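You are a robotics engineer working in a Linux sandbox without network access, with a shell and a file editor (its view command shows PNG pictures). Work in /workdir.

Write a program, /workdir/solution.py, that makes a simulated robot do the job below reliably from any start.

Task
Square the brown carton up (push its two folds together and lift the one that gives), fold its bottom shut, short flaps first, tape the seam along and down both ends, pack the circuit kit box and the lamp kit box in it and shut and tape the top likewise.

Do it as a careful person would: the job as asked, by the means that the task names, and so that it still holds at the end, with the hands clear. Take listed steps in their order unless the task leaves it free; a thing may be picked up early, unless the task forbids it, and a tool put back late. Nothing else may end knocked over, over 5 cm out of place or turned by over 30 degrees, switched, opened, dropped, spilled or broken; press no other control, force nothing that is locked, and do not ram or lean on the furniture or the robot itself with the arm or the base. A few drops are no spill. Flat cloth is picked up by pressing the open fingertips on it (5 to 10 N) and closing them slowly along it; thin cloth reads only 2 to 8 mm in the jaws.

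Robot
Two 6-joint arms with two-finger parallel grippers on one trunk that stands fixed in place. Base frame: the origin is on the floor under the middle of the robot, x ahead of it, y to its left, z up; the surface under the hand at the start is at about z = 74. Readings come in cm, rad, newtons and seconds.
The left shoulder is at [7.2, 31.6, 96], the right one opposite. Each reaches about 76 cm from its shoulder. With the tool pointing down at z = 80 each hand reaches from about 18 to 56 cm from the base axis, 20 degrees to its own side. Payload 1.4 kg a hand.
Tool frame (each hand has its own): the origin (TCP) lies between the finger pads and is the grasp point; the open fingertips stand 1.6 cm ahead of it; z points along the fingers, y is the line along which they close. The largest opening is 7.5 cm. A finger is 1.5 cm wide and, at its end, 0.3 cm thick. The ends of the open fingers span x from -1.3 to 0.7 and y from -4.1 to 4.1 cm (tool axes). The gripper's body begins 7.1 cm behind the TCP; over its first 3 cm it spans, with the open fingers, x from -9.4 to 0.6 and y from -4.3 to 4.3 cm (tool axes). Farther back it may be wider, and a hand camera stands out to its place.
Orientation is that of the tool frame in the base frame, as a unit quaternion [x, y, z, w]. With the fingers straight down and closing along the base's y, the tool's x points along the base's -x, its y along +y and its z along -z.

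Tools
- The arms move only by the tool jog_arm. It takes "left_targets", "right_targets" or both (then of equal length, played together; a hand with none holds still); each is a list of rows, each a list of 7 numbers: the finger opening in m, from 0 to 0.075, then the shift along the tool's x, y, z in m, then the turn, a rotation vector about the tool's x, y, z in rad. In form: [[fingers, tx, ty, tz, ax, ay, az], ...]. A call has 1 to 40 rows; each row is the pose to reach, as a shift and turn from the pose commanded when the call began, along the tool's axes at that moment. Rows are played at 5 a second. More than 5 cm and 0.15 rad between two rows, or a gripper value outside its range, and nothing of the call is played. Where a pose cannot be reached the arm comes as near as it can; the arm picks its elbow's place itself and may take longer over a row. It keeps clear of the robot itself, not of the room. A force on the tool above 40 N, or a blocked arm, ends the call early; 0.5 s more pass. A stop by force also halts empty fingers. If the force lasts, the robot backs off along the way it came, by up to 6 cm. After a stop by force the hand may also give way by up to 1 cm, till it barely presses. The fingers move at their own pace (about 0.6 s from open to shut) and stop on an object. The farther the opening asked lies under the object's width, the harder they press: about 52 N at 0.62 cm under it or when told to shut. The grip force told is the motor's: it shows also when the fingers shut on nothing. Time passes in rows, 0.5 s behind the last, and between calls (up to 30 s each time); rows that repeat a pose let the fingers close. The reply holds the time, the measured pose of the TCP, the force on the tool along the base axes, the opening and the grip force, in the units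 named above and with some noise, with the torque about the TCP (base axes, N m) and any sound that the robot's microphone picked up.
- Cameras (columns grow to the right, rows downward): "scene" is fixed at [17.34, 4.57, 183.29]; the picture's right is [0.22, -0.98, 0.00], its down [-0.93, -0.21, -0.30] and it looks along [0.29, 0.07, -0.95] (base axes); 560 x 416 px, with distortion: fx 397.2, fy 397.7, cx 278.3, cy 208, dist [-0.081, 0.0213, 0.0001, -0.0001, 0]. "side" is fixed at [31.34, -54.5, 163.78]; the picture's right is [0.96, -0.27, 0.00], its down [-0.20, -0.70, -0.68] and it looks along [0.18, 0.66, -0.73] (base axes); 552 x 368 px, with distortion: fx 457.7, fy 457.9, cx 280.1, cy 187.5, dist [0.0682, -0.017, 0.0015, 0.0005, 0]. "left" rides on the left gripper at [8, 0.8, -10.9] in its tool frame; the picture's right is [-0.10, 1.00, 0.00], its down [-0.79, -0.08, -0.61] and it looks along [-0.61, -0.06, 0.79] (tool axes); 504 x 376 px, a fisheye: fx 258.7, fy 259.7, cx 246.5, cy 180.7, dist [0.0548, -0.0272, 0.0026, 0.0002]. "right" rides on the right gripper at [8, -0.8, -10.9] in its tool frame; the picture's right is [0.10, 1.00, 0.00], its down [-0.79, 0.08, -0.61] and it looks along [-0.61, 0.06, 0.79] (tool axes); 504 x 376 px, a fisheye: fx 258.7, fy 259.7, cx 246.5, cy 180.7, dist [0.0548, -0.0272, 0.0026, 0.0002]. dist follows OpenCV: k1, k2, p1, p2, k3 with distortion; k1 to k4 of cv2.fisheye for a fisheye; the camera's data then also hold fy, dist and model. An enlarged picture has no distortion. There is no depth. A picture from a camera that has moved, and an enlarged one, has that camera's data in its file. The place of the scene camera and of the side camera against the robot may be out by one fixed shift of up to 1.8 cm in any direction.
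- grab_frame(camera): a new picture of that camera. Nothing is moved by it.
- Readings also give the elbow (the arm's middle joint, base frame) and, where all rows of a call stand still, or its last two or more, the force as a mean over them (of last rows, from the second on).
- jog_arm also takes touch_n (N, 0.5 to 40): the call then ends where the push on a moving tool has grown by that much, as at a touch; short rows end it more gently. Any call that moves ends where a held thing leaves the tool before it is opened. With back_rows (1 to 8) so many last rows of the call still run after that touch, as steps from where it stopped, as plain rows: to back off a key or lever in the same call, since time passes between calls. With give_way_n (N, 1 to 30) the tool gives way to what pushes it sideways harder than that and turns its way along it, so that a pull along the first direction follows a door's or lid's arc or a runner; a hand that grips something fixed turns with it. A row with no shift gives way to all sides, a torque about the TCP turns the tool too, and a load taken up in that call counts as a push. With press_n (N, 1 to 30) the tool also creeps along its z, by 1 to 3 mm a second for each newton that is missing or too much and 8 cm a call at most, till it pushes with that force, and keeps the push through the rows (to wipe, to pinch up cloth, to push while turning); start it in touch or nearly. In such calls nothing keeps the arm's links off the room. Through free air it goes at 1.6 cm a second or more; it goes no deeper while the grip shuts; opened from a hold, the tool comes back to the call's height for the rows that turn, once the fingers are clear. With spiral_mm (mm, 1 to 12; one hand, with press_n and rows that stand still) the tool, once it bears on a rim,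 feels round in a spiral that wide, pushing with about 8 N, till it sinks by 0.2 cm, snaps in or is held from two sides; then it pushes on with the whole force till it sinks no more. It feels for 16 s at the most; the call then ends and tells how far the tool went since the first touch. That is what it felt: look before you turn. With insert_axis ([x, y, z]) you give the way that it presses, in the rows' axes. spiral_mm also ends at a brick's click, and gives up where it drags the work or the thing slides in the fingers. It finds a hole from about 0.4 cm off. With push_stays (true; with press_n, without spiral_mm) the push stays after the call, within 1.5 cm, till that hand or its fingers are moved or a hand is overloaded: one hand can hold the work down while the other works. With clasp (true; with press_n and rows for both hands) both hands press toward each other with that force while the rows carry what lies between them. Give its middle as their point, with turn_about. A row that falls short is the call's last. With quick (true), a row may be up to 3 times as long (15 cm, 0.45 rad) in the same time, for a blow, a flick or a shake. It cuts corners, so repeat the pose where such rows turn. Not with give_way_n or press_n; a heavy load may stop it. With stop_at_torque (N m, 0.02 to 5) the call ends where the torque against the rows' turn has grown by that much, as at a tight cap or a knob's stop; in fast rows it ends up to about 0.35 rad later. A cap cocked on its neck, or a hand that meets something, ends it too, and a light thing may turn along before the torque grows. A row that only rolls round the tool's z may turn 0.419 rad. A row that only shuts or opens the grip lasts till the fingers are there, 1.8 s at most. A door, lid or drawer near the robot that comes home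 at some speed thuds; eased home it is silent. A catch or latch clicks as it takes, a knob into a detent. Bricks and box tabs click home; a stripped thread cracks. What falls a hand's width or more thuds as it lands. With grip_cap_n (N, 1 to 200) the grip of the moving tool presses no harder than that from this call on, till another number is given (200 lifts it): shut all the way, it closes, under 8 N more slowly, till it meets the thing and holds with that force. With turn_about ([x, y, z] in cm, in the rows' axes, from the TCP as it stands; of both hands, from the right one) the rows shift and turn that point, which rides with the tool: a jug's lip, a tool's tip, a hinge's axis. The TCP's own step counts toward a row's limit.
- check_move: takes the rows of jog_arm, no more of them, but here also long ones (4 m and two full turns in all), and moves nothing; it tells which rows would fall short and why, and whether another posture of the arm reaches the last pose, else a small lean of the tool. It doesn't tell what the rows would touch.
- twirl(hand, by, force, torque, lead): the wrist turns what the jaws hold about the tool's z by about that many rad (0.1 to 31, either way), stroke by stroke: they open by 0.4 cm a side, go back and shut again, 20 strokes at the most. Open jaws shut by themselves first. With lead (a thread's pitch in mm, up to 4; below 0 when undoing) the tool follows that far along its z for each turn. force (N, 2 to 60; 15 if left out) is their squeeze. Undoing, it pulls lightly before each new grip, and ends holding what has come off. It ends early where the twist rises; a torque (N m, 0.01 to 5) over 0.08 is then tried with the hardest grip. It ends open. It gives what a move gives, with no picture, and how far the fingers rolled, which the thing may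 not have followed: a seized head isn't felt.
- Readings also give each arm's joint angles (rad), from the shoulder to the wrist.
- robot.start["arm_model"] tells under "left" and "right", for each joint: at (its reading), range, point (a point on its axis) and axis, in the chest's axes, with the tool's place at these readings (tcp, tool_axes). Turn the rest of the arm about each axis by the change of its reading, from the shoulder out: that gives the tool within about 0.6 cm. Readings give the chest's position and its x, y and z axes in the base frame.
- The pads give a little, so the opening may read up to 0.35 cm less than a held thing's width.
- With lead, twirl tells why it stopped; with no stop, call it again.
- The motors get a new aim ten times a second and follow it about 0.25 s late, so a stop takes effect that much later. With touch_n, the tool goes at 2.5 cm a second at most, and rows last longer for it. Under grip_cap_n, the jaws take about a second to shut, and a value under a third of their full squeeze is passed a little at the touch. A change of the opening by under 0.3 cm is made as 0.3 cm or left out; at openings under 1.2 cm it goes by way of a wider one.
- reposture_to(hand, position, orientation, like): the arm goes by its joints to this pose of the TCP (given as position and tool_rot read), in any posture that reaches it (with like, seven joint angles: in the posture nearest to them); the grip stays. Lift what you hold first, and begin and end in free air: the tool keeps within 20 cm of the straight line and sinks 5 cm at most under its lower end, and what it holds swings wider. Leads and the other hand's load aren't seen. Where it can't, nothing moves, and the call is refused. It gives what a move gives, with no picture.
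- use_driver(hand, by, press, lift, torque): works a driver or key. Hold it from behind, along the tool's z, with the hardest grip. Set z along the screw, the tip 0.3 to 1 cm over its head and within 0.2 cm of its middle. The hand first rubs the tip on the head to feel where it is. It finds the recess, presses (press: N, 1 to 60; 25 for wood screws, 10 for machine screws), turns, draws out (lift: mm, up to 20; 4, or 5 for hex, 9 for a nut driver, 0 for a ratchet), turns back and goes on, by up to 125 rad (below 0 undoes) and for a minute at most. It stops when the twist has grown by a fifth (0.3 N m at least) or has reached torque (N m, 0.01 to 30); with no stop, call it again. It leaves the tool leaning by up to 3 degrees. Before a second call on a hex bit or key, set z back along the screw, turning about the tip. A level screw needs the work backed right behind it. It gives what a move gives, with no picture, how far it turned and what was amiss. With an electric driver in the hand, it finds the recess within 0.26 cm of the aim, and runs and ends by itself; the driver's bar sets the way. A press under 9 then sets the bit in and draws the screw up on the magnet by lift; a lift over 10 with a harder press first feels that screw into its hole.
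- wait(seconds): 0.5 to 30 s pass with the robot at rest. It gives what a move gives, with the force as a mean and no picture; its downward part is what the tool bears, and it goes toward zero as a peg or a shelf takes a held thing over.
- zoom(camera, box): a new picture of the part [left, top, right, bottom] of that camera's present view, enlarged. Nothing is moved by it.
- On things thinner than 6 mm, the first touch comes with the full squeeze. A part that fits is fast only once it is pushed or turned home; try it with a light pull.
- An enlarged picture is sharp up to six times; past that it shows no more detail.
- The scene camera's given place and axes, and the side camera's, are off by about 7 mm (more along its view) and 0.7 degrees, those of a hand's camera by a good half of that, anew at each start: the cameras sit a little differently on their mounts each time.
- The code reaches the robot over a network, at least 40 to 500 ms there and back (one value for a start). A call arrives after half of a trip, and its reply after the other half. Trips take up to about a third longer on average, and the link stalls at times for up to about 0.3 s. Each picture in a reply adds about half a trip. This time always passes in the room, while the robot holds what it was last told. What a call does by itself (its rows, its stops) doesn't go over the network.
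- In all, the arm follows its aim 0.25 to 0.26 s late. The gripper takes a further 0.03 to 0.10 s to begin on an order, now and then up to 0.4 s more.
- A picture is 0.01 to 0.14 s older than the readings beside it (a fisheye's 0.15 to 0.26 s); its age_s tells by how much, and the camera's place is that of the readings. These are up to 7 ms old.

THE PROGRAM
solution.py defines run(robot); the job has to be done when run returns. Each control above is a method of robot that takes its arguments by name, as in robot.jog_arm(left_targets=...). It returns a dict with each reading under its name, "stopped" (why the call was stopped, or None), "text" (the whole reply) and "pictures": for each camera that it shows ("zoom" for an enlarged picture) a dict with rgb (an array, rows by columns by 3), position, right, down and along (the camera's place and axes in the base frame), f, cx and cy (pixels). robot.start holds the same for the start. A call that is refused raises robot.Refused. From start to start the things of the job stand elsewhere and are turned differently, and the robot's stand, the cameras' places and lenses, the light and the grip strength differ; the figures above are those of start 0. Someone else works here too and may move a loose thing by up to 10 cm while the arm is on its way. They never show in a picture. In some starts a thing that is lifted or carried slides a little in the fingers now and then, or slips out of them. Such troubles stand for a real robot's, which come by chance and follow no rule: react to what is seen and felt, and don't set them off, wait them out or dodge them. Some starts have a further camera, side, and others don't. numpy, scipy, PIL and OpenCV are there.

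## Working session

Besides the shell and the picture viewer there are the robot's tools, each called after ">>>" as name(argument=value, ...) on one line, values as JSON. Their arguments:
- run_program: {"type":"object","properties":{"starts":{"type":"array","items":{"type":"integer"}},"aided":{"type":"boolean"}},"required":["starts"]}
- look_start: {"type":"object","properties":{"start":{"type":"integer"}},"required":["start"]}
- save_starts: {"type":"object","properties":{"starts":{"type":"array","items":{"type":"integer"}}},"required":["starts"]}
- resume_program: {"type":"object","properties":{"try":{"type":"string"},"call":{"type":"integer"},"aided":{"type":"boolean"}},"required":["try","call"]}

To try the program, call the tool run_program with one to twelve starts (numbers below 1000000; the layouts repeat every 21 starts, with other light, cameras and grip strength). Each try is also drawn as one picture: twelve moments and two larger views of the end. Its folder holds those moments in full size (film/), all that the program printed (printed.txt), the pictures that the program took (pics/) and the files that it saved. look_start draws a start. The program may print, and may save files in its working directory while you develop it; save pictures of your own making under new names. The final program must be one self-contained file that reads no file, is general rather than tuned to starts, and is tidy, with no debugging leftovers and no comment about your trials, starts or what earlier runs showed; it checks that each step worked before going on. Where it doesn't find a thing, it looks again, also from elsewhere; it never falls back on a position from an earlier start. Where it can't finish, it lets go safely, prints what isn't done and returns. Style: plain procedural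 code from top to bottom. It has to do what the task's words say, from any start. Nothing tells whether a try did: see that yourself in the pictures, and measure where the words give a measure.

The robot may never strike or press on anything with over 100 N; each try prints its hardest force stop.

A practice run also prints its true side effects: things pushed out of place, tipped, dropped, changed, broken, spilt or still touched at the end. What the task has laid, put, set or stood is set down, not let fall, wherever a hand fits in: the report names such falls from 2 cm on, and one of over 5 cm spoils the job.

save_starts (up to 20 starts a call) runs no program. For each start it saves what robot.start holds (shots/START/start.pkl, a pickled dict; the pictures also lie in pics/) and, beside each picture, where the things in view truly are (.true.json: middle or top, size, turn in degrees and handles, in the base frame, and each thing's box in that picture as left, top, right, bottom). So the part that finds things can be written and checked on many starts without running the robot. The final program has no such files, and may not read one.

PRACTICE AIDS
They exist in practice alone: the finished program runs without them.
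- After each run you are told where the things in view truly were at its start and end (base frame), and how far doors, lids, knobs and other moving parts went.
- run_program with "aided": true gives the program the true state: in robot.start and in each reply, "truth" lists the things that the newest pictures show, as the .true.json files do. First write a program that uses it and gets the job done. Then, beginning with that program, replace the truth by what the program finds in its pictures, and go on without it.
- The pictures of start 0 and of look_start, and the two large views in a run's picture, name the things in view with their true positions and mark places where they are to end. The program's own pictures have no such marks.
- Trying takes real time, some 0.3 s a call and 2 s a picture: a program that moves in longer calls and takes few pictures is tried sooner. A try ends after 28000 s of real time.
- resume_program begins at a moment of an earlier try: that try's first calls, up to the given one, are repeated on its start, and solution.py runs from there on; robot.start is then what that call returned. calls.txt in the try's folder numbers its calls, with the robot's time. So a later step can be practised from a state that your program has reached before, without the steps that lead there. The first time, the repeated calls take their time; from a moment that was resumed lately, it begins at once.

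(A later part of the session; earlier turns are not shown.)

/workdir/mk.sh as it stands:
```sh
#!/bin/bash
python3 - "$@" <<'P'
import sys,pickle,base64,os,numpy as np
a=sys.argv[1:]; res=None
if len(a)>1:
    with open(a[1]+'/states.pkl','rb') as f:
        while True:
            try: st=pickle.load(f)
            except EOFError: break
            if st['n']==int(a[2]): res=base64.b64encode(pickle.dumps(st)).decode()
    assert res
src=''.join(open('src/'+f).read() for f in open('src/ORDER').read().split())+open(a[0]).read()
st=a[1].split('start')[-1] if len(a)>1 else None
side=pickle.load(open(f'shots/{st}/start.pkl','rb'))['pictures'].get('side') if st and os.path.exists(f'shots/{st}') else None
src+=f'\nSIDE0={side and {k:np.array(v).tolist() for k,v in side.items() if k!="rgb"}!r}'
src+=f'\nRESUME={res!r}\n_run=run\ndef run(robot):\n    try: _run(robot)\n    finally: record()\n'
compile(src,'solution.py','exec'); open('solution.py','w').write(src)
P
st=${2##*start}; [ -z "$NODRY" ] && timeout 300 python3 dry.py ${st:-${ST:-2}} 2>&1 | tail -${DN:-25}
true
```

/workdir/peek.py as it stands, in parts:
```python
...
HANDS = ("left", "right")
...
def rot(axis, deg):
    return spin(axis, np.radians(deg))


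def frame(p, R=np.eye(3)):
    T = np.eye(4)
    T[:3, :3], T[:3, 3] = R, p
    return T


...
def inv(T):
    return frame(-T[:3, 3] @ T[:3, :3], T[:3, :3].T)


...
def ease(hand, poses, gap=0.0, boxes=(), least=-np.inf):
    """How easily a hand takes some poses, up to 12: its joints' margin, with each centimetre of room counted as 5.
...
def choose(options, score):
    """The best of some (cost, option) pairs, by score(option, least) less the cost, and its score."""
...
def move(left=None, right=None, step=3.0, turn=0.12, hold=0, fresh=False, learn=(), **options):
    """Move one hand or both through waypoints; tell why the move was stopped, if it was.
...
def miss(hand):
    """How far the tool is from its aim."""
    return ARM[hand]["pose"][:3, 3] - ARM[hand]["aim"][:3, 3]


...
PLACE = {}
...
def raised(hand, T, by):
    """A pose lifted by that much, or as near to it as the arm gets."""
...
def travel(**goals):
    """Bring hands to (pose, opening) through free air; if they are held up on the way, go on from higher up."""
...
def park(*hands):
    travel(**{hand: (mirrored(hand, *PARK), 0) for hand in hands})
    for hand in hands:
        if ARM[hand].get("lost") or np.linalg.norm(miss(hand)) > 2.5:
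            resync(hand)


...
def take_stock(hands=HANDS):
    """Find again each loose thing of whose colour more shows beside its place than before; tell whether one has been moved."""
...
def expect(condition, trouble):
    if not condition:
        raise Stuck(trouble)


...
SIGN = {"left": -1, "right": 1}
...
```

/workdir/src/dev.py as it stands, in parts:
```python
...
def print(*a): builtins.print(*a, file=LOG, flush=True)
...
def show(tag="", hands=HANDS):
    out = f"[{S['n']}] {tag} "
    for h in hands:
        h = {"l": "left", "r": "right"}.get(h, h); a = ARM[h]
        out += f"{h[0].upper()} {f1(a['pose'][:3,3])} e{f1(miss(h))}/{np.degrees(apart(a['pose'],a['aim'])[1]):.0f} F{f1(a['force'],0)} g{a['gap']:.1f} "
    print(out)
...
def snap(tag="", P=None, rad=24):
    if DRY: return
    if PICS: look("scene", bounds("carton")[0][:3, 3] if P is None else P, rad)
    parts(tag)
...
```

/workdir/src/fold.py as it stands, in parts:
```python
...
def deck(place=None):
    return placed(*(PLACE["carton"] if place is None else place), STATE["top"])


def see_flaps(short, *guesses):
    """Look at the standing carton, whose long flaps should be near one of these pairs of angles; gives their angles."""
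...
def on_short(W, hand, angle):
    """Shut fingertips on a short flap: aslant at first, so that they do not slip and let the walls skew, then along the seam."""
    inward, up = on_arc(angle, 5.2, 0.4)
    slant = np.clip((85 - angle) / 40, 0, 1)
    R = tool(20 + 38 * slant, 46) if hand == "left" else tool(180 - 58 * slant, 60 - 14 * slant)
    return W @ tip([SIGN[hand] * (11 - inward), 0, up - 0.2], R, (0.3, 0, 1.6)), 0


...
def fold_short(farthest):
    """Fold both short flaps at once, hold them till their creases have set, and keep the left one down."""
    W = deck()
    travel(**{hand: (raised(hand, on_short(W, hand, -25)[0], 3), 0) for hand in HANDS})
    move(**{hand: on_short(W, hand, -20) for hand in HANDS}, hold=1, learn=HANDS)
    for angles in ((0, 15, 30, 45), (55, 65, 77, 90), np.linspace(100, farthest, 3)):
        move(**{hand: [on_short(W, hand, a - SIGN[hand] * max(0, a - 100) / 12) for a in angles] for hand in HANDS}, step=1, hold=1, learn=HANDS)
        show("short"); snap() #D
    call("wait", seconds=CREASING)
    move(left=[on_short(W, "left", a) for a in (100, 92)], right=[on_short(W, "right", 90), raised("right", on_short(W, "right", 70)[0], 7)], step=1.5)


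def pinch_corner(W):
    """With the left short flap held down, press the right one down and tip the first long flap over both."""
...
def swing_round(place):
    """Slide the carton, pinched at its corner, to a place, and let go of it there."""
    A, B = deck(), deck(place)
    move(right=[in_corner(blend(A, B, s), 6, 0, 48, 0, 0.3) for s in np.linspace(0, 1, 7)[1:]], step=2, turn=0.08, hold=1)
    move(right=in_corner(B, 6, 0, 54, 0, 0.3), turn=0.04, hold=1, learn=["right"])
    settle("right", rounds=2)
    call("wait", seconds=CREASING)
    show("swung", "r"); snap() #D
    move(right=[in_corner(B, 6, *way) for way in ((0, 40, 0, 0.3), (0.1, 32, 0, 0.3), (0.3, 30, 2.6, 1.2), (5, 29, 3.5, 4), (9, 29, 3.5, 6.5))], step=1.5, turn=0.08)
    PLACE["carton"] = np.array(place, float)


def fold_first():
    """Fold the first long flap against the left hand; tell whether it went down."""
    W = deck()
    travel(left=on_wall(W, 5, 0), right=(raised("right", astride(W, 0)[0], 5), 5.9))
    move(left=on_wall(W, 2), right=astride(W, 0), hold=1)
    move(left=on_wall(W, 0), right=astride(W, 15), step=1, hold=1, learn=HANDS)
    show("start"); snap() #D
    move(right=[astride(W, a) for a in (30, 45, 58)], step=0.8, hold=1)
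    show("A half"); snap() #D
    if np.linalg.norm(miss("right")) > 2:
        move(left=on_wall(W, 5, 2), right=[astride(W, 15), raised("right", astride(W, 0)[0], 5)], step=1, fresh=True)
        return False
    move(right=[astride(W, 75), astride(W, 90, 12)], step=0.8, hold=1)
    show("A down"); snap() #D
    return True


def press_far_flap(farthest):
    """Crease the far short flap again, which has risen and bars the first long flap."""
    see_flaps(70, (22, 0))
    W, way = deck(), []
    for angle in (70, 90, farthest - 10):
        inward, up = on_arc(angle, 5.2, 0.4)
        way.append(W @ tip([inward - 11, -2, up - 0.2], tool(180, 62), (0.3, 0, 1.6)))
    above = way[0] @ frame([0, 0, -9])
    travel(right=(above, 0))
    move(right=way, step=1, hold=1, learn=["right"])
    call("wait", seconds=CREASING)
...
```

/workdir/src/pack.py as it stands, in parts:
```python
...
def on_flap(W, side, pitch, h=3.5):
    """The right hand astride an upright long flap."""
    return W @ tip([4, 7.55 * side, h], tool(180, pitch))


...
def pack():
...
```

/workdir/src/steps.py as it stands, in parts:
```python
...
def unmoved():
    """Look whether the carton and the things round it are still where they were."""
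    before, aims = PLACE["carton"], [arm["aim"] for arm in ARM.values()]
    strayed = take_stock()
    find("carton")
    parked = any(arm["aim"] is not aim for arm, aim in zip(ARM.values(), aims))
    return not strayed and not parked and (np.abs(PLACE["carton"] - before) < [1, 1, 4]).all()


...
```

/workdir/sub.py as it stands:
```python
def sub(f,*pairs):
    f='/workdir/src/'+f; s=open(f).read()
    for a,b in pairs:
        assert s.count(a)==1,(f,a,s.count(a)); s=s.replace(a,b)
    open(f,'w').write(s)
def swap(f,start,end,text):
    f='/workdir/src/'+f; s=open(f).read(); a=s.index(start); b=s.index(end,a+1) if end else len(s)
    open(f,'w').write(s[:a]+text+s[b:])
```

```bash
cd /workdir && grep -nE "flaps|====|short|STOP|stop" runs/116_start119/log.txt | cut -c1-200 | tail -50; ls runs/116_start119/pics/*.png | awk -F/ '{print $NF}' | tr '\n' ' '; cat mont.py
```

```text
1:==== [0] find the things
4:==== [39] square the carton up
40:==== [99] stand it bottom up
47:==== [108] fold the bottom shut
48:flaps 46.5,-13.9,-105.9,-1.3,0.0 0.14,0.09,0.76,1.36,2.00 0.83
50:[113] short L 48.5,-5.5,97.8 e0.6,0.4,0.8/2 F-4,7,2 g0.0 R 43.6,-22.1,97.0 e0.1,-0.6,0.1/2 F-3,-4,6 g0.0 
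52:[114] short L 48.1,-8.1,93.7 e0.1,-0.6,0.3/2 F-8,6,1 g0.0 R 45.3,-19.8,93.7 e0.6,0.2,0.2/2 F-6,-2,2 g0.0 
54:[115] short L 47.3,-6.7,89.5 e-1.1,-0.6,0.1/4 F0,-3,5 g0.0 R 44.1,-20.1,90.2 e-0.3,1.0,0.3/3 F1,2,4 g0.0 
63:flaps 45.0,-18.7,-187.4,27.7,0.3 0.09,0.10,0.73,8.07,4.44 0.88
78:flaps 45.6,-19.2,-186.1,51.3,42.9 0.06,0.08,0.52,4.84,5.74 0.93
80:==== [149] tape the bottom
146:flaps 46.0,-19.6,-184.3,90.0,90.0 0.08,0.08,0.56,10.00,10.00 0.96
150:==== [231] pack the kit boxes
159:flaps 46.9,-20.0,-178.7,3.0,0.1 0.07,0.10,0.66,1.17,1.90 0.98
163:flaps 44.1,-32.2,-189.3,0.7,0.0 0.07,0.10,0.69,1.86,1.97 0.84
171:flaps 44.1,-32.2,-189.2,0.7,-0.0 0.07,0.10,0.67,1.85,1.96 0.88
190:flaps 43.8,-33.4,-187.7,0.4,-0.1 0.07,0.10,0.71,1.90,1.93 0.92
194:flaps 43.7,-33.4,-187.7,0.6,-0.1 0.06,0.10,0.68,1.84,1.96 0.9
199:flaps 43.8,-14.3,-150.0,2.3,0.3 0.07,0.09,0.55,1.00,1.94 0.94
206:flaps 43.8,-14.3,-150.0,1.7,0.4 0.07,0.09,0.56,1.05,1.89 0.98
214:flaps 43.8,-14.3,-150.0,1.8,0.4 0.07,0.09,0.56,1.05,1.90 0.94
235:flaps 43.6,-14.0,-150.5,2.2,0.1 0.07,0.09,0.57,1.02,1.96 0.98
241:==== [371] fold the top shut
242:flaps 46.0,-16.3,-95.0,1.0,0.2 0.19,0.08,0.71,1.49,1.95 0.94
244:[376] short L 48.0,-5.0,90.7 e2.0,3.2,0.8/9 F-6,20,13 g0.0 R 45.8,-27.5,90.5 e1.3,-3.2,0.7/9 F-7,-16,15 g0.0 
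247:[377] STOP stopped in row 6 (left hand): the force on the tool passed its limit at 42 N (the readings are from after the stop); the commanded pose is now the mea
250:[379] short L 49.1,-4.5,90.8 e0.1,0.2,0.1/1 F3,-1,2 g0.0 R 47.8,-28.6,90.7 e0.1,-0.1,0.0/0 F-1,0,0 g0.0 
252:[380] STOP stopped in row 9 (right hand): the force on the tool passed its limit at 51 N (the readings are from after the stop); the commanded pose is now the me
255:[382] short L 51.8,-4.8,90.5 e0.2,0.2,0.2/1 F-2,3,2 g0.0 R 51.3,-29.7,90.8 e0.0,-0.2,0.2/0 F-2,-2,3 g0.0 
257:[384] STOP stopped in row 7 (left hand): the force on the tool passed its limit at 50 N (the readings are from after the stop); the commanded pose is now the mea
264:Stopped: the short flaps did not fold. Not done: fold the top shut, tape the top.
000_left.png 000_right.png 000_scene.png 000_side.png 002_zoom.png 003_zoom.png 004_zoom.png 005_zoom.png 006_zoom.png 007_zoom.png 008_zoom.png 009_zoom.png 010_zoom.png 011_zoom.png 014_left.png 015_right.png 017_left.png 018_right.png 021_left.png 022_right.png 025_left.png 026_right.png 028_left.png 029_right.png 033_left.png 034_right.png 036_left.png 037_right.png 040_left.png 041_right.png 044_zoom.png 045_zoom.png 046_zoom.png 049_zoom.png 050_zoom.png 051_zoom.png 054_zoom.png 055_right.png 068_zoom.png 069_zoom.png 070_zoom.png 073_zoom.png 074_zoom.png 086_zoom.png 088_zoom.png 089_zoom.png 120_zoom.png 121_zoom.png 132_zoom.png 133_zoom.png 148_zoom.png 157_zoom.png 178_zoom.png 179_zoom.png 180_zoom.png 183_zoom.png 184_right.png 189_right.png 193_right.png 198_zoom.png 199_right.png 201_right.png 211_zoom.png 212_right.png 215_zoom.png 216_right.png 222_zoom.png 223_right.png 225_zoom.png 226_right.png 228_zoom.png 229_right.png 231_zoom.png 232_right.png 235_zoom.png 236_right.png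 240_zoom.png 241_right.png 250_right.png 262_zoom.png 263_zoom.png 265_left.png 268_zoom.png 285_zoom.png 287_zoom.png 298_zoom.png 299_zoom.png 300_zoom.png 301_zoom.png 302_zoom.png 304_zoom.png 305_left.png 317_zoom.png 318_zoom.png 319_zoom.png 320_zoom.png 322_zoom.png 323_right.png 330_zoom.png 340_zoom.png 341_zoom.png 343_right.png 346_zoom.png 347_zoom.png 348_zoom.png 357_zoom.png 358_zoom.png 359_zoom.png 361_zoom.png 362_right.png 373_zoom.png 374_zoom.png 375_zoom.png 377_zoom.png 378_right.png 379_zoom.png 380_zoom.png 381_zoom.png 382_zoom.png 384_zoom.png 385_right.png 392_zoom.png 402_zoom.png 403_zoom.png 405_right.png 416_zoom.png 417_zoom.png import sys,glob,numpy as np
from PIL import Image,ImageDraw
def mont(files,out,cols=3,w=None):
    ims=[Image.open(f).convert('RGB') for f in files]
    if w: ims=[i.resize((w,int(i.height*w/i.width)),Image.LANCZOS) for i in ims]
    W=max(i.width for i in ims);H=max(i.height for i in ims)
    rows=(len(ims)+cols-1)//cols
    M=Image.new('RGB',(W*cols,H*rows))
    for k,(i,f) in enumerate(zip(ims,files)):
        d=ImageDraw.Draw(i); d.rectangle([0,0,170,14],fill=(0,0,0)); d.text((2,2),f.split('/')[-1][:28],fill=(255,255,0))
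        M.paste(i,(k%cols*W,k//cols*H))
    M.save(out,quality=90)
if __name__=='__main__':
    mont(sys.argv[4:],sys.argv[1],int(sys.argv[2]),int(sys.argv[3]) or None)
```

```bash
cd /workdir && cat src/dev.py; cat none.py; cat peekdev.py; cat src/kin.py | sed -n 1,400p | grep -n "^def \|^[A-Z_]* =" 
```

```text
import time, pickle, builtins, os
np.set_printoptions(precision=2, suppress=True, linewidth=150)
LOG = open("log.txt", "a"); DRY = bool(os.environ.get("DRY"))
def print(*a): builtins.print(*a, file=LOG, flush=True)
PICS = False; S = STATE; KEPT = ("ARM", "MOUNT", "TINT", "PLACE", "SHAPES")
def f1(v, n=1): return ",".join(f"{x:.{n}f}" for x in v)
def seen(r):
    if "truth" in r:
        S.setdefault("truth", {}).update({t["name"]: t for t in r["truth"]})
        if r.get("pictures"): S["seen"] = {t["name"] for t in r["truth"]}
_begin, _call, _play, _find, _calibrate, _look = begin, call, play, find, calibrate, look
def begin(robot):
    if RESUME:
        import base64
        st = pickle.loads(base64.b64decode(RESUME))
        for k in KEPT: globals()[k].update(st.pop(k))
        for k in list(PLACE):
            if k not in st["placed"]: del PLACE[k]
        S.update(st, robot=robot); S.setdefault("beside", {})
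        if not DRY: note(robot.start)
    else: S.update(n=0); _begin(robot)
    seen(robot.start); watch(robot.start)
def watch(r):
    if DRY: return
    for t in r.get("truth", []):
        n = t["name"].replace("red ", "")
        if n not in ("tape gun", "circuit kit box", "lamp kit box", "brown carton", "carton leaflet", "scrap tray"): continue
        c = np.array(t["centre"]); h = next((h for h in HANDS if (ARM[h].get("held") or {}).get("name") == n), None)
        if h: c = at(inv(ARM[h]["pose"]), mine(c))
        old = S.setdefault("watch", {}).get(n); key = h or "-"
        if old and old[0] == key:
            d = np.linalg.norm(c - old[1])
            if d < (1.3 if h else 1.0): continue
            if n == "brown carton" and abs(c[2] - old[1][2]) > 3 and S.get("step") not in (1, 2, 5): print(f"[{S['n']}] ** carton tipped")
            if h or n != "brown carton" or min(np.linalg.norm(ARM[k]["pose"][:3, 3] - c) for k in HANDS) > 28 and d > 2:
                if n not in S.get("packed", []) or h: print(f"[{S['n']}] ** {n} {'slid in hand' if h else 'moved'} {f1(c - old[1])} tilt {t.get('tilt')}")
        S["watch"][n] = (key, c)
def record():
    with open("states.pkl", "ab") as f: pickle.dump({**{k: v for k, v in S.items() if k != "robot"}, **{k: globals()[k] for k in KEPT}, "placed": list(PLACE)}, f)
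def call(name, **kw):
    record(); S["n"] += 1
    r = _call(name, **kw); seen(r); watch(r)
    for h in HANDS:
        if h + "_ft_torque" in r: ARM[h]["torque"] = np.array(r[h + "_ft_torque"])
    if r.get("heard") and "rip" not in str(r["heard"]): print(f"[{S['n']}] heard", r["heard"])
    if r.get("stopped") and "as was asked" not in r["stopped"]: print(f"[{S['n']}] STOP", r["stopped"][:150])
    return r
def play(path, options):
    for h, rows in path.items():
        m = min(margin(h, r["aim"]) for r in rows); c = min(clear(h, r["aim"], r["grip"], [b for n in PLACE if n not in ("carton", S.get("busy")) for b in boxes_of(n)]) for r in rows)
        if m < 1 or c < 0.3: print(f"!! [{S['n']}] {h} margin {m:.1f} clear {c:.1f}", np.degrees(reading_for(h, min((r["aim"] for r in rows), key=lambda T: margin(h, T)))[0]).round())
    n = len(next(iter(path.values())))
    g = min(hand_gap(a["sent"], b["sent"], a["grip"], b["grip"]) for a, b in zip(*(path.get(h, [ARM[h]] * n) for h in HANDS)))
    if g < 3.1: print(f"!! [{S['n']}] hands {g:.1f}")
    return _play(path, options)
def find(name, hands=HANDS):
    if DRY: return placed(*PLACE[name])
    n = S["n"]; old = PLACE.get(name); T = _find(name, hands)
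    if S["n"] - n > 1 and old is not None: print(f"[{S['n']}] find {name} took {S['n'] - n} calls", f1(old), "->", f1(PLACE[name]))
    return T
_locate = locate
def locate(p, s, *g): return np.array(g[0], float) if DRY else _locate(p, s, *g)
def look(*a, **k): return None if DRY else _look(*a, **k)
def calibrate():
    if DRY:
        L = pickle.load(open("/workdir/layouts.pkl", "rb"))[int(os.environ["DRY"]) % 21]; PLACE.update(L["places"]); S["room"] = L["room"]; park(*HANDS); return
    _calibrate(); print(f"[{S['n']}] calibrated", *(f1(np.degrees(ARM[h]["zero"])) for h in HANDS), *map(f1, PLACE.values()))
    if "brown carton back wall" in S.get("truth", {}):
        b = S["truth"]["brown carton back wall"]; y = np.degrees(np.arctan2(b["axis"][1], b["axis"][0])) + 90
        S["G"] = placed(*PLACE["carton"]) @ frame([7.5, 0, 0], rot("z", .55)) @ inv(placed(*b["centre"][:2], y))
def mine(p): return at(S.get("G", np.eye(4)), p)
def show(tag="", hands=HANDS):
    out = f"[{S['n']}] {tag} "
    for h in hands:
        h = {"l": "left", "r": "right"}.get(h, h); a = ARM[h]
        out += f"{h[0].upper()} {f1(a['pose'][:3,3])} e{f1(miss(h))}/{np.degrees(apart(a['pose'],a['aim'])[1]):.0f} F{f1(a['force'],0)} g{a['gap']:.1f} "
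    print(out)
def parts(tag=""):
    T = S.get("truth", {})
    if "brown carton" not in T: return
    g = lambda n: f"{T['brown carton ' + n]['now']:.0f}" if 'brown carton ' + n in S.get("seen", T) else "-"
    c = T["brown carton"]
    print(f"[{S['n']}] {tag}", f"c {f1(cframe()[0])} y{c['yaw']:.0f} t{c['tilt']}", "wall", g("right wall"), g("left wall"),
          *(e[0] + "(lrfb) " + " ".join(g(f"{s} {e} flap") for s in ("left", "right", "front", "back")) for e in ("bottom", "top")))
def cframe():
    a, b = S["truth"]["brown carton"], S["truth"]["brown carton back wall"]
    return mine((np.array(a["centre"]) + b["centre"]) / 2), a["yaw"]
def snap(tag="", P=None, rad=24):
    if DRY: return
    if PICS: look("scene", bounds("carton")[0][:3, 3] if P is None else P, rad)
    parts(tag)
def gun_true(W):
    g = S["truth"]["red tape gun"]; c, h = (at(inv(W), mine(p)) for p in (g["centre"], g["handles"][0]))
    d = h - c; l = np.degrees(np.arctan2(d[0], d[2])) - 9.8; G = gun_at(np.eye(4), 0, 0, l)
    r = c - at(G, [-14.15, 5.2, 0]); r[1] = c[1] - d[1] * 14.15 / 9.3
    m = inv(deck()) @ ARM["right"]["pose"] @ inv(STATE["grasp"])
    return f"roller true {f1(r)} l{l:.0f} read {f1(m[:3,3])} l{np.degrees(np.arctan2(-m[0,0],-m[2,0])):.0f}"
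def glook(tag, cam=None, s=-11, rad=10):
    if DRY: return
    W = deck()
    if PICS: look("scene", at(W, [0, 0, 3]), 26)
    if "red tape gun" not in S.get("truth", {}): print(f"[{S['n']}] {tag} {f1(roller(W))}", S["heard"][S.get("told", 0):]); S["told"] = len(S["heard"]); return
    if cam and PICS: look2(cam, at(W, [s, 0, -2]), rad)
    c, y = cframe(); V = placed(*c[:2], y, S["top"]); V = V if V[:3, 0] @ W[:3, 0] > 0 else V @ frame([0, 0, 0], rot("z", 180))
    print(f"[{S['n']}] {tag} {gun_true(V)} F{f1(ARM['right']['force'] @ W[:3, :3], 0)} dc{f1(at(inv(W), c)[:2])} z{c[2]:.1f} y{y:.0f}", S["heard"][S.get("told", 0):]); S["told"] = len(S["heard"])
def look2(cam, P, rad):
    if DRY: return
    w = SIDE0 or S["robot"].start.get("pictures", {}).get("side")
    if not w: return
    m = project({"eye": given_pose(w), "lens": lens(w)}, P); h = w["f"] * rad / np.linalg.norm(np.subtract(P, w["position"]))
    try: call("zoom", camera="side", box=[int(v) for v in np.clip(np.r_[m - h, m + h], 0, [552, 368] * 2)])
    except S["robot"].Refused: pass
def behind():
    W, best = deck(), []
    spot = at(W, [-11.2, 0, -3])
    for s, y, h, heading, down, roll in itertools.product((-10, -14, -18), (10, 14, 18, 22), (2, 6, 10), range(-120, 1, 20), (15, 35, 55, 75), (-110, -80, 80, 110)):
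        T = frame(at(W, [s, -y, h]), tool(heading, down, roll))
        cam = at(T, [8, 0, -10.9]); d = unit(spot - cam); own = T[:3, :3].T @ d
        if own @ [-0.61, 0, 0.79] > 0.7 and (own[0] > -0.5 or abs(own[1]) > 0.45 and own[0] > -0.68) and room(np.array([cam, T[:3, 3]])) > 1:
            best.append((d @ W[:3, 0], T))
    for good, T in sorted(best, key=lambda b: -b[0]):
        if ease("left", [T], 0, obstacles()) > 4:
            return good, T
    return -1, None
_job = run
def run(robot):
    _job(robot)
    if S.get("step") == 7:
        good, T = behind(); print(f"==== [{S['n']}] peek {good:.2f}")
        if T is not None and not DRY:
            travel(left=(T, 0))
            cv2.imwrite("behind.png", call("grab_frame", camera="left")["pictures"]["left"]["rgb"][..., ::-1])
            park("left")
12:HANDS = ("left", "right")
13:UP = np.array([0.0, 0.0, 1.0])
14:TABLE = 74.0
15:BASE = {"left": np.array([6.0, 30.0, 96.0]), "right": np.array([6.0, -30.0, 96.0])}
16:WRIST = np.array([-4.4, 0.0, -16.63])
18:LOW = np.array([-2.57, -1.53, 0.33, -1.53, -1.53, -2.05])
19:HIGH = np.array([2.57, 2.05, 3.045, 1.53, 1.53, 2.05])
20:STIFF = np.array([250.0, 350.0, 350.0, 17.0, 15.0, 15.0])
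21:FLEX = np.radians([0.0, 0.04, 0.035, 0.3, 0.2, 2.5])
26:def unit(v):
30:def spin(axis, rad):
35:def rot(axis, deg):
39:def frame(p, R=np.eye(3)):
45:def twist(v):
50:def turn_of(R):
54:def at(T, p):
58:def inv(T):
62:def blend(A, B, s):
67:def apart(A, B):
72:def tool(heading, down, roll=0.0):
77:def tip(point, R, spot=(-0.3, 0.0, 1.6)):
84:def chain(hand, q):
101:def joints(hand, T):
120:def torques(points, axes, force, point):
125:def droop(hand, q):
132:ARM = {hand: {"zero": np.zeros(6), "stand": np.eye(4), "load": (0.0, np.zeros(3))} for hand in HANDS}
135:def true_pose(hand, q):
140:def reading_for(hand, T):
147:def margin(hand, T):
154:def swing(hand, A, B, n=8):
160:def aside(hand, T, deg):
165:def balls(hand, T, gap):
180:def gap_to(B, box, half):
186:def hand_gap(left, right, left_gap=0.0, right_gap=0.0):
191:BEAM = (frame([3, 0, 85]), np.array([13.5, 44, 4.5]))
194:def from_beam(hand, T):
198:def clear(hand, T, gap, boxes=()):
208:def ease(hand, poses, gap=0.0, boxes=(), least=-np.inf):
219:def choose(options, score):
```

```bash
cd /workdir && sed -n 238,266p runs/116_start119/log.txt | cut -c1-220; grep -nE "^\[[0-9]+\] +c " runs/116_start119/log.txt | awk '{print}' | cut -c1-140 | awk 'NR%3==1' | tail -40; P=runs/116_start119/pics; python3 mont.py /tmp/m.jpg 3 480 $P/373_zoom.png $P/377_zoom.png $P/379_zoom.png $P/381_zoom.png $P/392_zoom.png $P/416_zoom.png
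```

```text
  inside circuit kit box 248 -8.5,5.5,-5.0,0.0
fold at 46.0,-16.0,-95.0 margin 12.0
slide (-1, 60) margin 12
==== [371] fold the top shut
flaps 46.0,-16.3,-95.0,1.0,0.2 0.19,0.08,0.71,1.49,1.95 0.94
[373]  c 46.1,-16.5,79.2 y85 t90 wall - 90 b(lrfb) 90 - 90 - t(lrfb) -1 - -0 4
[376] short L 48.0,-5.0,90.7 e2.0,3.2,0.8/9 F-6,20,13 g0.0 R 45.8,-27.5,90.5 e1.3,-3.2,0.7/9 F-7,-16,15 g0.0 
[376]  c 47.7,-16.7,79.2 y86 t90 wall - 90 b(lrfb) 90 - 90 - t(lrfb) 2 - -0 4
!! [376] hands 2.4
[377] STOP stopped in row 6 (left hand): the force on the tool passed its limit at 42 N (the readings are from after the stop); the commanded pose is now the mea
resync left 0.0,0.0,0.0
resync right 0.0,0.0,0.0
[379] short L 49.1,-4.5,90.8 e0.1,0.2,0.1/1 F3,-1,2 g0.0 R 47.8,-28.6,90.7 e0.1,-0.1,0.0/0 F-1,0,0 g0.0 
[379]  c 48.9,-17.0,79.2 y88 t90 wall - 90 b(lrfb) 90 - 90 - t(lrfb) 2 - -0 4
[380] STOP stopped in row 9 (right hand): the force on the tool passed its limit at 51 N (the readings are from after the stop); the commanded pose is now the me
resync left 0.0,0.0,0.0
resync right 0.0,0.0,0.0
[382] short L 51.8,-4.8,90.5 e0.2,0.2,0.2/1 F-2,3,2 g0.0 R 51.3,-29.7,90.8 e0.0,-0.2,0.2/0 F-2,-2,3 g0.0 
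[382]  c 51.1,-17.4,79.2 y89 t90 wall - 90 b(lrfb) 90 - 90 - t(lrfb) 2 - -0 4
[384] STOP stopped in row 7 (left hand): the force on the tool passed its limit at 50 N (the readings are from after the stop); the commanded pose is now the mea
resync left 0.0,0.0,0.0
resync right 0.0,0.0,0.0
[388] down L 52.2,-4.5,90.4 e0.3,0.4,0.1/1 F1,1,2 g0.0 R 55.4,-23.6,88.7 e1.3,-0.2,1.2/4 F-1,-4,8 g7.5 
[388]  c 50.2,-17.1,79.2 y84 t90 wall - 90 b(lrfb) 90 - 90 - t(lrfb) 1 - -0 -5
[389] pinched L 52.0,-4.5,90.3 e0.1,0.4,0.1/1 F-1,2,1 g0.0 R 53.5,-23.6,89.2 e2.1,-0.5,3.3/8 F5,-3,24 g4.1 
[389]  c 48.5,-16.8,79.7 y77 t87 wall - 90 b(lrfb) 90 - 90 - t(lrfb) -2 - -0 3
Stopped: the short flaps did not fold. Not done: fold the top shut, tape the top.
17:[85]  c 51.7,-18.0,74.7 y-106 t0 wall - 2 b(lrfb) 0 - 0 0 t(lrfb) 0 - 0 0
23:[88]  c 52.2,-16.6,79.3 y-104 t0 wall - 41 b(lrfb) 0 - 0 0 t(lrfb) 0 - 0 0
29:[91]  c 53.3,-10.6,81.9 y-101 t1 wall - 98 b(lrfb) 0 - 0 0 t(lrfb) 0 - 0 0
35:[94]  c 53.7,-7.6,80.7 y-101 t0 wall - 122 b(lrfb) 0 - 0 0 t(lrfb) 0 - 0 0
46:[105]  c 46.6,-14.8,87.8 y-105 t88 wall 88 - b(lrfb) - 0 - - t(lrfb) - - - -
53:[114]  c 46.6,-14.3,86.6 y-105 t90 wall 87 87 b(lrfb) 81 82 -2 -2 t(lrfb) 0 0 2 1
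59:[120]  c 46.9,-14.3,86.7 y-106 t90 wall 90 90 b(lrfb) 91 86 -1 47 t(lrfb) 0 0 2 1
66:[132]  c 44.7,-18.9,86.6 y173 t90 wall 90 90 b(lrfb) 84 83 -1 25 t(lrfb) 0 - 1 1
77:[147]  c 45.8,-20.1,86.6 y175 t90 wall 88 88 b(lrfb) 90 90 78 90 t(lrfb) 0 - 4 10
160:[248]  c 46.7,-20.2,79.2 y1 t90 wall 90 90 b(lrfb) 90 90 90 90 t(lrfb) 0 0 0 4
179:[291]  c 44.0,-32.4,79.2 y-10 t90 wall 90 90 b(lrfb) 90 90 90 90 t(lrfb) 0 0 0 4
185:[294]  c 44.0,-32.4,79.2 y-10 t90 wall 90 90 b(lrfb) 90 90 90 90 t(lrfb) 0 0 0 4
191:[300]  c 43.7,-33.5,79.2 y-8 t90 wall 90 90 b(lrfb) 90 - 90 90 t(lrfb) -1 0 0 4
207:[332]  c 43.6,-14.7,79.2 y30 t90 wall - 90 b(lrfb) 90 - - 90 t(lrfb) -1 - -1 4
226:[351]  c 43.6,-14.7,79.2 y30 t90 wall 90 90 b(lrfb) 90 90 90 90 t(lrfb) -1 0 -1 4
232:[354]  c 43.6,-14.7,79.2 y30 t90 wall 90 90 b(lrfb) 90 90 90 90 t(lrfb) -1 0 -1 4
243:[373]  c 46.1,-16.5,79.2 y85 t90 wall - 90 b(lrfb) 90 - 90 - t(lrfb) -1 - -0 4
256:[382]  c 51.1,-17.4,79.2 y89 t90 wall - 90 b(lrfb) 90 - 90 - t(lrfb) 2 - -0 4
```

View /tmp/m.jpg

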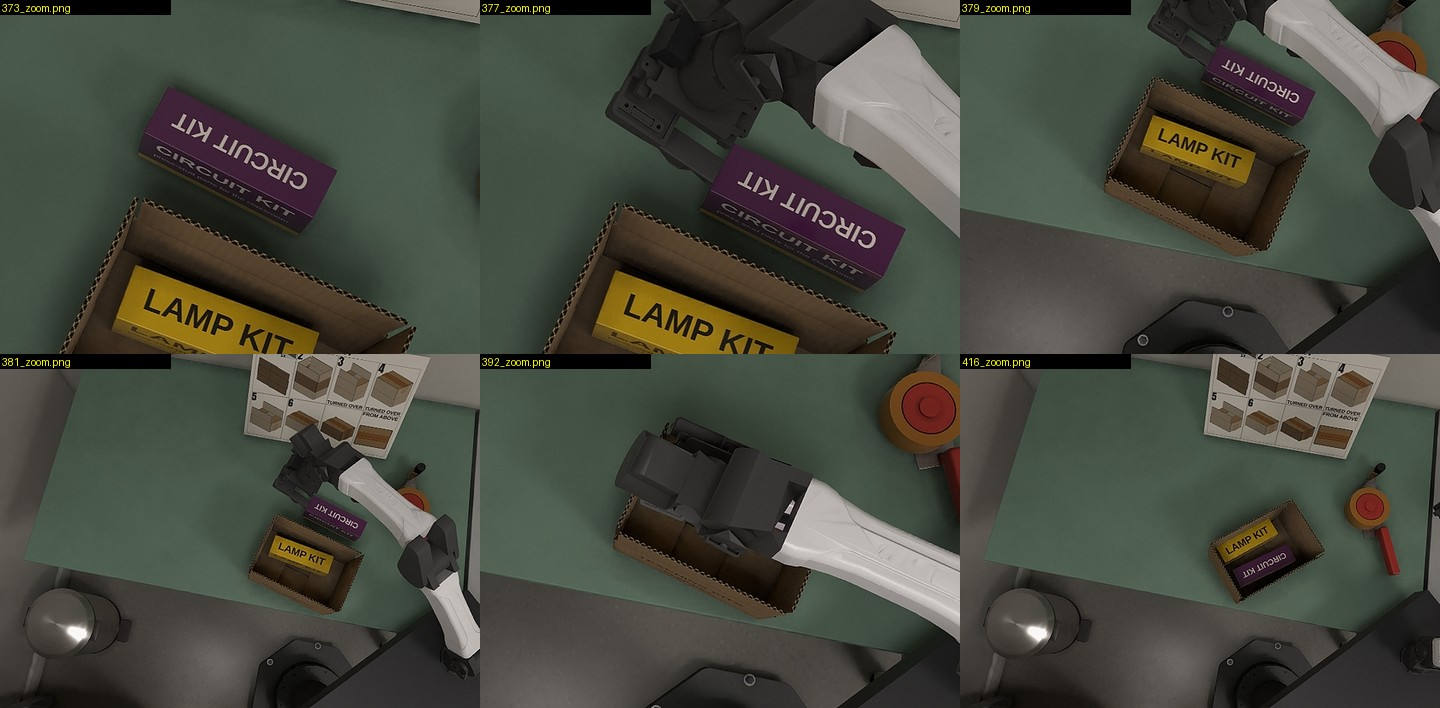

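```bash
cd /workdir && cat > /tmp/e.py <<'EOF'
exec(open('sub.py').read())
sub('src/fold.py',
('''    """Fold both short flaps at once, hold them till their creases have set, and keep the left one down."""
    W = deck()
    travel(**{hand: (raised(hand, on_short(W, hand, -25)[0], 3), 0) for hand in HANDS})
''','''    """Fold both short flaps at once, hold them till their creases have set, and keep the left one down; tell whether they gave."""
    W = deck()
    above = {hand: (raised(hand, on_short(W, hand, -25)[0], 3), 0) for hand in HANDS}
    travel(**above)
'''),
('''        move(**{hand: [on_short(W, hand, a - SIGN[hand] * max(0, a - 100) / 12) for a in angles] for hand in HANDS}, step=1, hold=1, learn=HANDS)
        show("short"); snap() #D
''','''        stopped = move(**{hand: [on_short(W, hand, a - SIGN[hand] * max(0, a - 100) / 12) for a in angles] for hand in HANDS}, step=1, hold=1, learn=HANDS)
        show("short"); snap() #D
        if max(angles) < 50 and (stopped or max(np.linalg.norm(miss(hand)) for hand in HANDS) > 2.3):
            move(**{hand: [on_short(W, hand, -20), above[hand]] for hand in HANDS}, step=1, fresh=True)
            return False
'''),
('''raised("right", on_short(W, "right", 70)[0], 7)], step=1.5)
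''','''raised("right", on_short(W, "right", 70)[0], 7)], step=1.5)
    return True
'''))
sub('src/pack.py',
('''    PLACE["carton"] = np.array(place, float)
    park("right")


# ---------------------------------------------------------------- packing
''','''    PLACE["carton"] = np.array(place, float)
    park("right")


def spread_long(angle):
    """Pinch each long flap in turn and bend it outward, for one that leans in bars the short flaps."""
    for side in (-1, 1):
        park(*HANDS)
        see_flaps(0, (0, 0))
        W = deck()
        hinge = W @ frame([0, 7.55 * side, 0])
        bend = hinge @ frame([0, 0, 0], rot("x", -side * angle)) @ inv(hinge)
        pitch, easy = choose([(abs(pitch - 60) / 15, pitch) for pitch in (30, 45, 60, 75)],
                             lambda pitch, least: ease("right", [on_flap(W, side, pitch, 9), bend @ on_flap(W, side, pitch)], 4, [], least))
        print("spread", side, pitch, "margin", round(easy)) #D
        if easy > 0:
            above, upright = on_flap(W, side, pitch, 10), on_flap(W, side, pitch)
            travel(right=(above, 4.5))
            move(right=upright, step=1.5, hold=1, learn=["right"])
            move(right=(upright, 0), hold=3)
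            move(right=bend @ upright, turn=0.05, hold=10)
            show("bent", "r"); snap() #D
            move(right=[upright, (upright, 4.5)], turn=0.05, hold=2)
            move(right=above, step=1.5)
            snap() #D
    park("right")


# ---------------------------------------------------------------- packing
'''))
sub('src/steps.py',
('''    take_stock()
    see_flaps(0, (0, 0))
    fold_short(farthest)
    pinch_corner(deck())
''','''    for angle in (20, 28, None):
        take_stock()
        see_flaps(0, (0, 0))
        if fold_short(farthest):
            break
        expect(angle, "the short flaps are jammed")
        spread_long(angle)
    pinch_corner(deck())
'''))
EOF
python3 /tmp/e.py; grep -n "def expect" -A4 src/*.py; grep -n "def park" -A25 src/*.py | head -60; grep -n "def travel" -A45 src/*.py | head -70; cat dry.py | head -60
```

```text
src/kits.py:8:def expect(condition, trouble):
src/kits.py-9-    if not condition:
src/kits.py-10-        raise Stuck(trouble)
src/kits.py-11-
src/kits.py-12-
src/sight.py:347:def park(*hands):
src/sight.py-348-    travel(**{hand: (mirrored(hand, *PARK), 0) for hand in hands})
src/sight.py-349-    for hand in hands:
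src/sight.py-350-        if ARM[hand].get("lost") or np.linalg.norm(miss(hand)) > 2.5:
src/sight.py-351-            resync(hand)
src/sight.py-352-
src/sight.py-353-
src/sight.py-354-def find(name, hands=HANDS):
src/sight.py-355-    """Look for a thing: where it was, then all over the table, then with the given hands out of the way, and at last
src/sight.py-356-    from several places through their cameras."""
src/sight.py-357-    shape, yaws = SHAPES[name], np.arange(-180, 180 if name == "tape gun" else 0, 6)
src/sight.py-358-    last = PLACE.get(name)
src/sight.py-359-    for stage in range(4 if hands else 2):
src/sight.py-360-        if stage == 0 and last is not None:
src/sight.py-361-            place = locate([look_at(name)], shape, last)
src/sight.py-362-        else:
src/sight.py-363-            pictures = []
src/sight.py-364-            if stage == 3:
src/sight.py-365-                for view in LOOKOUTS:
src/sight.py-366-                    travel(**{hand: (mirrored(hand, *view), 0) for hand in hands})
src/sight.py-367-                    pictures += [look(camera) for camera in ("scene", *hands) if camera in TINT]
src/sight.py-368-            if stage >= 2:
src/sight.py-369-                park(*hands)
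src/sight.py-370-            guesses = search(pictures + [look()], shape, yaws)
src/sight.py-371-            close = look_at(name, guesses[0])
src/sight.py-372-            place = locate(pictures + [close], shape, *guesses)
src/sight.py:336:def travel(**goals):
src/sight.py-337-    """Bring hands to (pose, opening) through free air; if they are held up on the way, go on from higher up."""
src/sight.py-338-    for _ in range(3):
src/sight.py-339-        move(**{hand: free_way(hand, *goal) for hand, goal in goals.items()}, step=4.2, turn=0.125, hold=1, fresh=True)
src/sight.py-340-        behind = [hand for hand, (B, _) in goals.items() if apart(ARM[hand]["aim"], B)[0] > 4]
src/sight.py-341-        if not behind:
src/sight.py-342-            return
src/sight.py-343-        move(**{hand: raised(hand, ARM[hand]["aim"], 6) for hand in behind}, step=1)
src/sight.py-344-    raise Stuck("a hand's way is blocked")
src/sight.py-345-
src/sight.py-346-
src/sight.py-347-def park(*hands):
src/sight.py-348-    travel(**{hand: (mirrored(hand, *PARK), 0) for hand in hands})
src/sight.py-349-    for hand in hands:
src/sight.py-350-        if ARM[hand].get("lost") or np.linalg.norm(miss(hand)) > 2.5:
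src/sight.py-351-            resync(hand)
src/sight.py-352-
src/sight.py-353-
src/sight.py-354-def find(name, hands=HANDS):
src/sight.py-355-    """Look for a thing: where it was, then all over the table, then with the given hands out of the way, and at last
src/sight.py-356-    from several places through their cameras."""
src/sight.py-357-    shape, yaws = SHAPES[name], np.arange(-180, 180 if name == "tape gun" else 0, 6)
src/sight.py-358-    last = PLACE.get(name)
src/sight.py-359-    for stage in range(4 if hands else 2):
src/sight.py-360-        if stage == 0 and last is not None:
src/sight.py-361-            place = locate([look_at(name)], shape, last)
src/sight.py-362-        else:
src/sight.py-363-            pictures = []
src/sight.py-364-            if stage == 3:
src/sight.py-365-                for view in LOOKOUTS:
src/sight.py-366-                    travel(**{hand: (mirrored(hand, *view), 0) for hand in hands})
src/sight.py-367-                    pictures += [look(camera) for camera in ("scene", *hands) if camera in TINT]
src/sight.py-368-            if stage >= 2:
src/sight.py-369-                park(*hands)
src/sight.py-370-            guesses = search(pictures + [look()], shape, yaws)
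src/sight.py-371-            close = look_at(name, guesses[0])
src/sight.py-372-            place = locate(pictures + [close], shape, *guesses)
src/sight.py-373-            if place is None and stage >= 2 and name != "carton":
src/sight.py-374-                place = locate([grey_as_table(close, shape)], shape, *guesses)
src/sight.py-375-                print("  grey as table", name, place) #D
src/sight.py-376-        if place is not None:
src/sight.py-377-            if name != "tape gun":
src/sight.py-378-                place[2] += 180 * np.round(((-90 if last is None else last[2]) - place[2]) / 180)
src/sight.py-379-            PLACE[name] = place
src/sight.py-380-            return placed(*place)
src/sight.py-381-    raise Stuck(f"the {name} is not to be seen")
import runpy,numpy as np,pickle,json,glob,os,sys,builtins
d='/tmp/dry'+sys.argv[1]; os.makedirs(d,exist_ok=True); os.chdir(d); open('log.txt','w').close(); open('states.pkl','w').close()
os.environ["DRY"]=sys.argv[1]; g={}; exec(open('/workdir/solution.py').read(),g)
st=sys.argv[1]
start=pickle.load(open(f'/workdir/shots/{st}/start.pkl','rb'))
start['truth']=[t for f in glob.glob(f'/workdir/shots/{st}/pics/*.true.json') for t in json.load(open(f))['things']]
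class Fake:
    class Refused(Exception): pass
    def __getattr__(s,n):
        def f(**k):
            out={}
            for h,a in g['ARM'].items():
                T=a['sent']; grip=k[h+'_targets'][-1][0]*100 if h+'_targets' in k else a['grip']
                if h+'_targets' in k:
                    rows=np.array([[0]*7]+k[h+'_targets']); Ds=[g['twist'](np.r_[r[1:4]*100,r[4:]]) for r in rows]; T=T@Ds[-1]
                    for A,B in zip(Ds,Ds[1:]):
                        d,an=g['apart'](A,B)
                        if d>5 or an>.15: builtins.print('!! row too long',g['S']['n'],h,round(d,1),round(an,2))
                out.update({h+'_position':T[:3,3],h+'_tool_rot':g['Rotation'].from_matrix(T[:3,:3]).as_quat(),h+'_finger_gap':grip if grip>.1 or not g['S'].get('width') else g['S']['width']})
            return {**out,**{k:v for k,v in start.items() if 'joint' in k or 'force' in k},'stopped':None,'text':'','pictures':{**start['pictures'],'zoom':start['pictures']['scene']}}
        return f
r=Fake(); r.start=start
g['print']=lambda *a: builtins.print(*a) if str(a[0]).startswith(('!!','Stopped')) or 'margin' in map(str,a) else None
g['run'](r); builtins.print('dry ok, calls to',g['S']['n'])Traceback (most recent call last):
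  File "/tmp/e.py", line 2, in <module>
    sub('src/fold.py',
    ~~~^^^^^^^^^^^^^^^
    ('''    """Fold both short flaps at once, hold them till their creases have set, and keep the left one down."""
    ^^^^^^^^^^^^^^^^^^^^^^^^^^^^^^^^^^^^^^^^^^^^^^^^^^^^^^^^^^^^^^^^^^^^^^^^^^^^^^^^^^^^^^^^^^^^^^^^^^^^^^^^^^^^^^^
    ...<17 lines>...
        return True
        ^^^^^^^^^^^
    '''))
    ^^^^^
  File "<string>", line 2, in sub
FileNotFoundError: [Errno 2] No such file or directory: '/workdir/src/src/fold.py'
```

```bash
cd /workdir && python3 - <<'EOF'
import re,glob,numpy as np
v=[]
for f in sorted(glob.glob('runs/*/log.txt')):
    n=int(f.split('/')[1][:3])
    if n<95: continue
    L=[l for l in open(f) if re.match(r'\[\d+\] short ',l)]
    for l in L[::3]:
        e=[np.linalg.norm([float(x) for x in m.split(',')]) for m in re.findall(r' e([-\d.,]+)/',l)]
        v.append((max(e),f))
v.sort(); print(len(v)); print([(round(a,1),b.split('/')[1]) for a,b in v[-6:]])
EOF
```

```text
165
[(np.float64(1.2), '103_start44'), (np.float64(1.2), '097_start17'), (np.float64(1.3), '112_start86'), (np.float64(1.3), '107_start60'), (np.float64(1.3), '107_start58'), (np.float64(3.9), '116_start119')]
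```

```bash
cd /workdir && sed -i "s#sub('src/#sub('#" /tmp/e.py && python3 /tmp/e.py && git diff --stat 2>/dev/null | tail -1; diff -r src old/src_114 | grep -c '^[<>]'
cat > exp.py <<'EOF'
PICS = True
EOF
./mk.sh exp.py runs/116_start119 371; grep -c . solution.py; diff <(sed -n '1,/^RESUME/p' runs/116_start119/solution.py | cut -c1-150) <(sed -n '1,/^RESUME/p' solution.py | cut -c1-150) | head -30
```

```text
45
Traceback (most recent call last):
  File "/workdir/dry.py", line 5, in <module>
    start=pickle.load(open(f'/workdir/shots/{st}/start.pkl','rb'))
                      ~~~~^^^^^^^^^^^^^^^^^^^^^^^^^^^^^^^^^^^^^^^
FileNotFoundError: [Errno 2] No such file or directory: '/workdir/shots/119/start.pkl'
1823
1468c1468
<     """Fold both short flaps at once, hold them till their creases have set, and keep the left one down."""
---
>     """Fold both short flaps at once, hold them till their creases have set, and keep the left one down; tell whether they gave."""
1470c1470,1471
<     travel(**{hand: (raised(hand, on_short(W, hand, -25)[0], 3), 0) for hand in HANDS})
---
>     above = {hand: (raised(hand, on_short(W, hand, -25)[0], 3), 0) for hand in HANDS}
>     travel(**above)
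1473c1474
<         move(**{hand: [on_short(W, hand, a - SIGN[hand] * max(0, a - 100) / 12) for a in angles] for hand in HANDS}, step=1, hold=1, learn=HANDS)
---
>         stopped = move(**{hand: [on_short(W, hand, a - SIGN[hand] * max(0, a - 100) / 12) for a in angles] for hand in HANDS}, step=1, hold=1, learn=H
1474a1476,1478
>         if max(angles) < 50 and (stopped or max(np.linalg.norm(miss(hand)) for hand in HANDS) > 2.3):
>             move(**{hand: [on_short(W, hand, -20), above[hand]] for hand in HANDS}, step=1, fresh=True)
>             return False
1476a1481
>     return True
1920a1926,1949
> def spread_long(angle):
>     """Pinch each long flap in turn and bend it outward, for one that leans in bars the short flaps."""
>     for side in (-1, 1):
>         park(*HANDS)
>         see_flaps(0, (0, 0))
>         W = deck()
>         hinge = W @ frame([0, 7.55 * side, 0])
>         bend = hinge @ frame([0, 0, 0], rot("x", -side * angle)) @ inv(hinge)
>         pitch, easy = choose([(abs(pitch - 60) / 15, pitch) for pitch in (30, 45, 60, 75)],
>                              lambda pitch, least: ease("right", [on_flap(W, side, pitch, 9), bend @ on_flap(W, side, pitch)], 4, [], least))
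```

```bash
cd /workdir && cat > force.py <<'EOF'
_fs = fold_short
def fold_short(farthest):
    S["jam"] = not S.get("jam")
    if S["jam"]:
        W = deck(); travel(**{hand: (raised(hand, on_short(W, hand, -25)[0], 3), 0) for hand in HANDS}); return False
    return _fs(farthest)
EOF
NODRY=1 ./mk.sh force.py; nproc; for s in 14 0 2 5 9 17; do (timeout 550 python3 dry.py $s 2>&1 | grep -E "spread|Stopped|dry ok|Error|!!" | cut -c1-100 | tr '\n' ';' | sed "s/^/$s: /"; echo) > /tmp/d$s.txt & done; wait; cat /tmp/d{14,0,2,5,9,17}.txt | cut -c1-700
```

```text
2
14: spread -1 60 margin 12;spread 1 30 margin -5;spread -1 60 margin 12;spread 1 60 margin -24;dry ok, calls to 326;
0: spread -1 60 margin 12;spread 1 30 margin 9;spread -1 60 margin 12;spread 1 30 margin 12;dry ok, calls to 311;
2: spread -1 60 margin 12;spread 1 30 margin 12;spread -1 60 margin 12;spread 1 45 margin 12;dry ok, calls to 300;
5: spread -1 60 margin 12;spread 1 30 margin 5;spread -1 60 margin 12;spread 1 45 margin 12;dry ok, calls to 318;
9: spread -1 60 margin 12;spread 1 30 margin 2;spread -1 60 margin 12;spread 1 45 margin 12;dry ok, calls to 322;
17: spread -1 60 margin 12;spread 1 30 margin 5;spread -1 60 margin 12;spread 1 30 margin 12;dry ok, calls to 311;
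```

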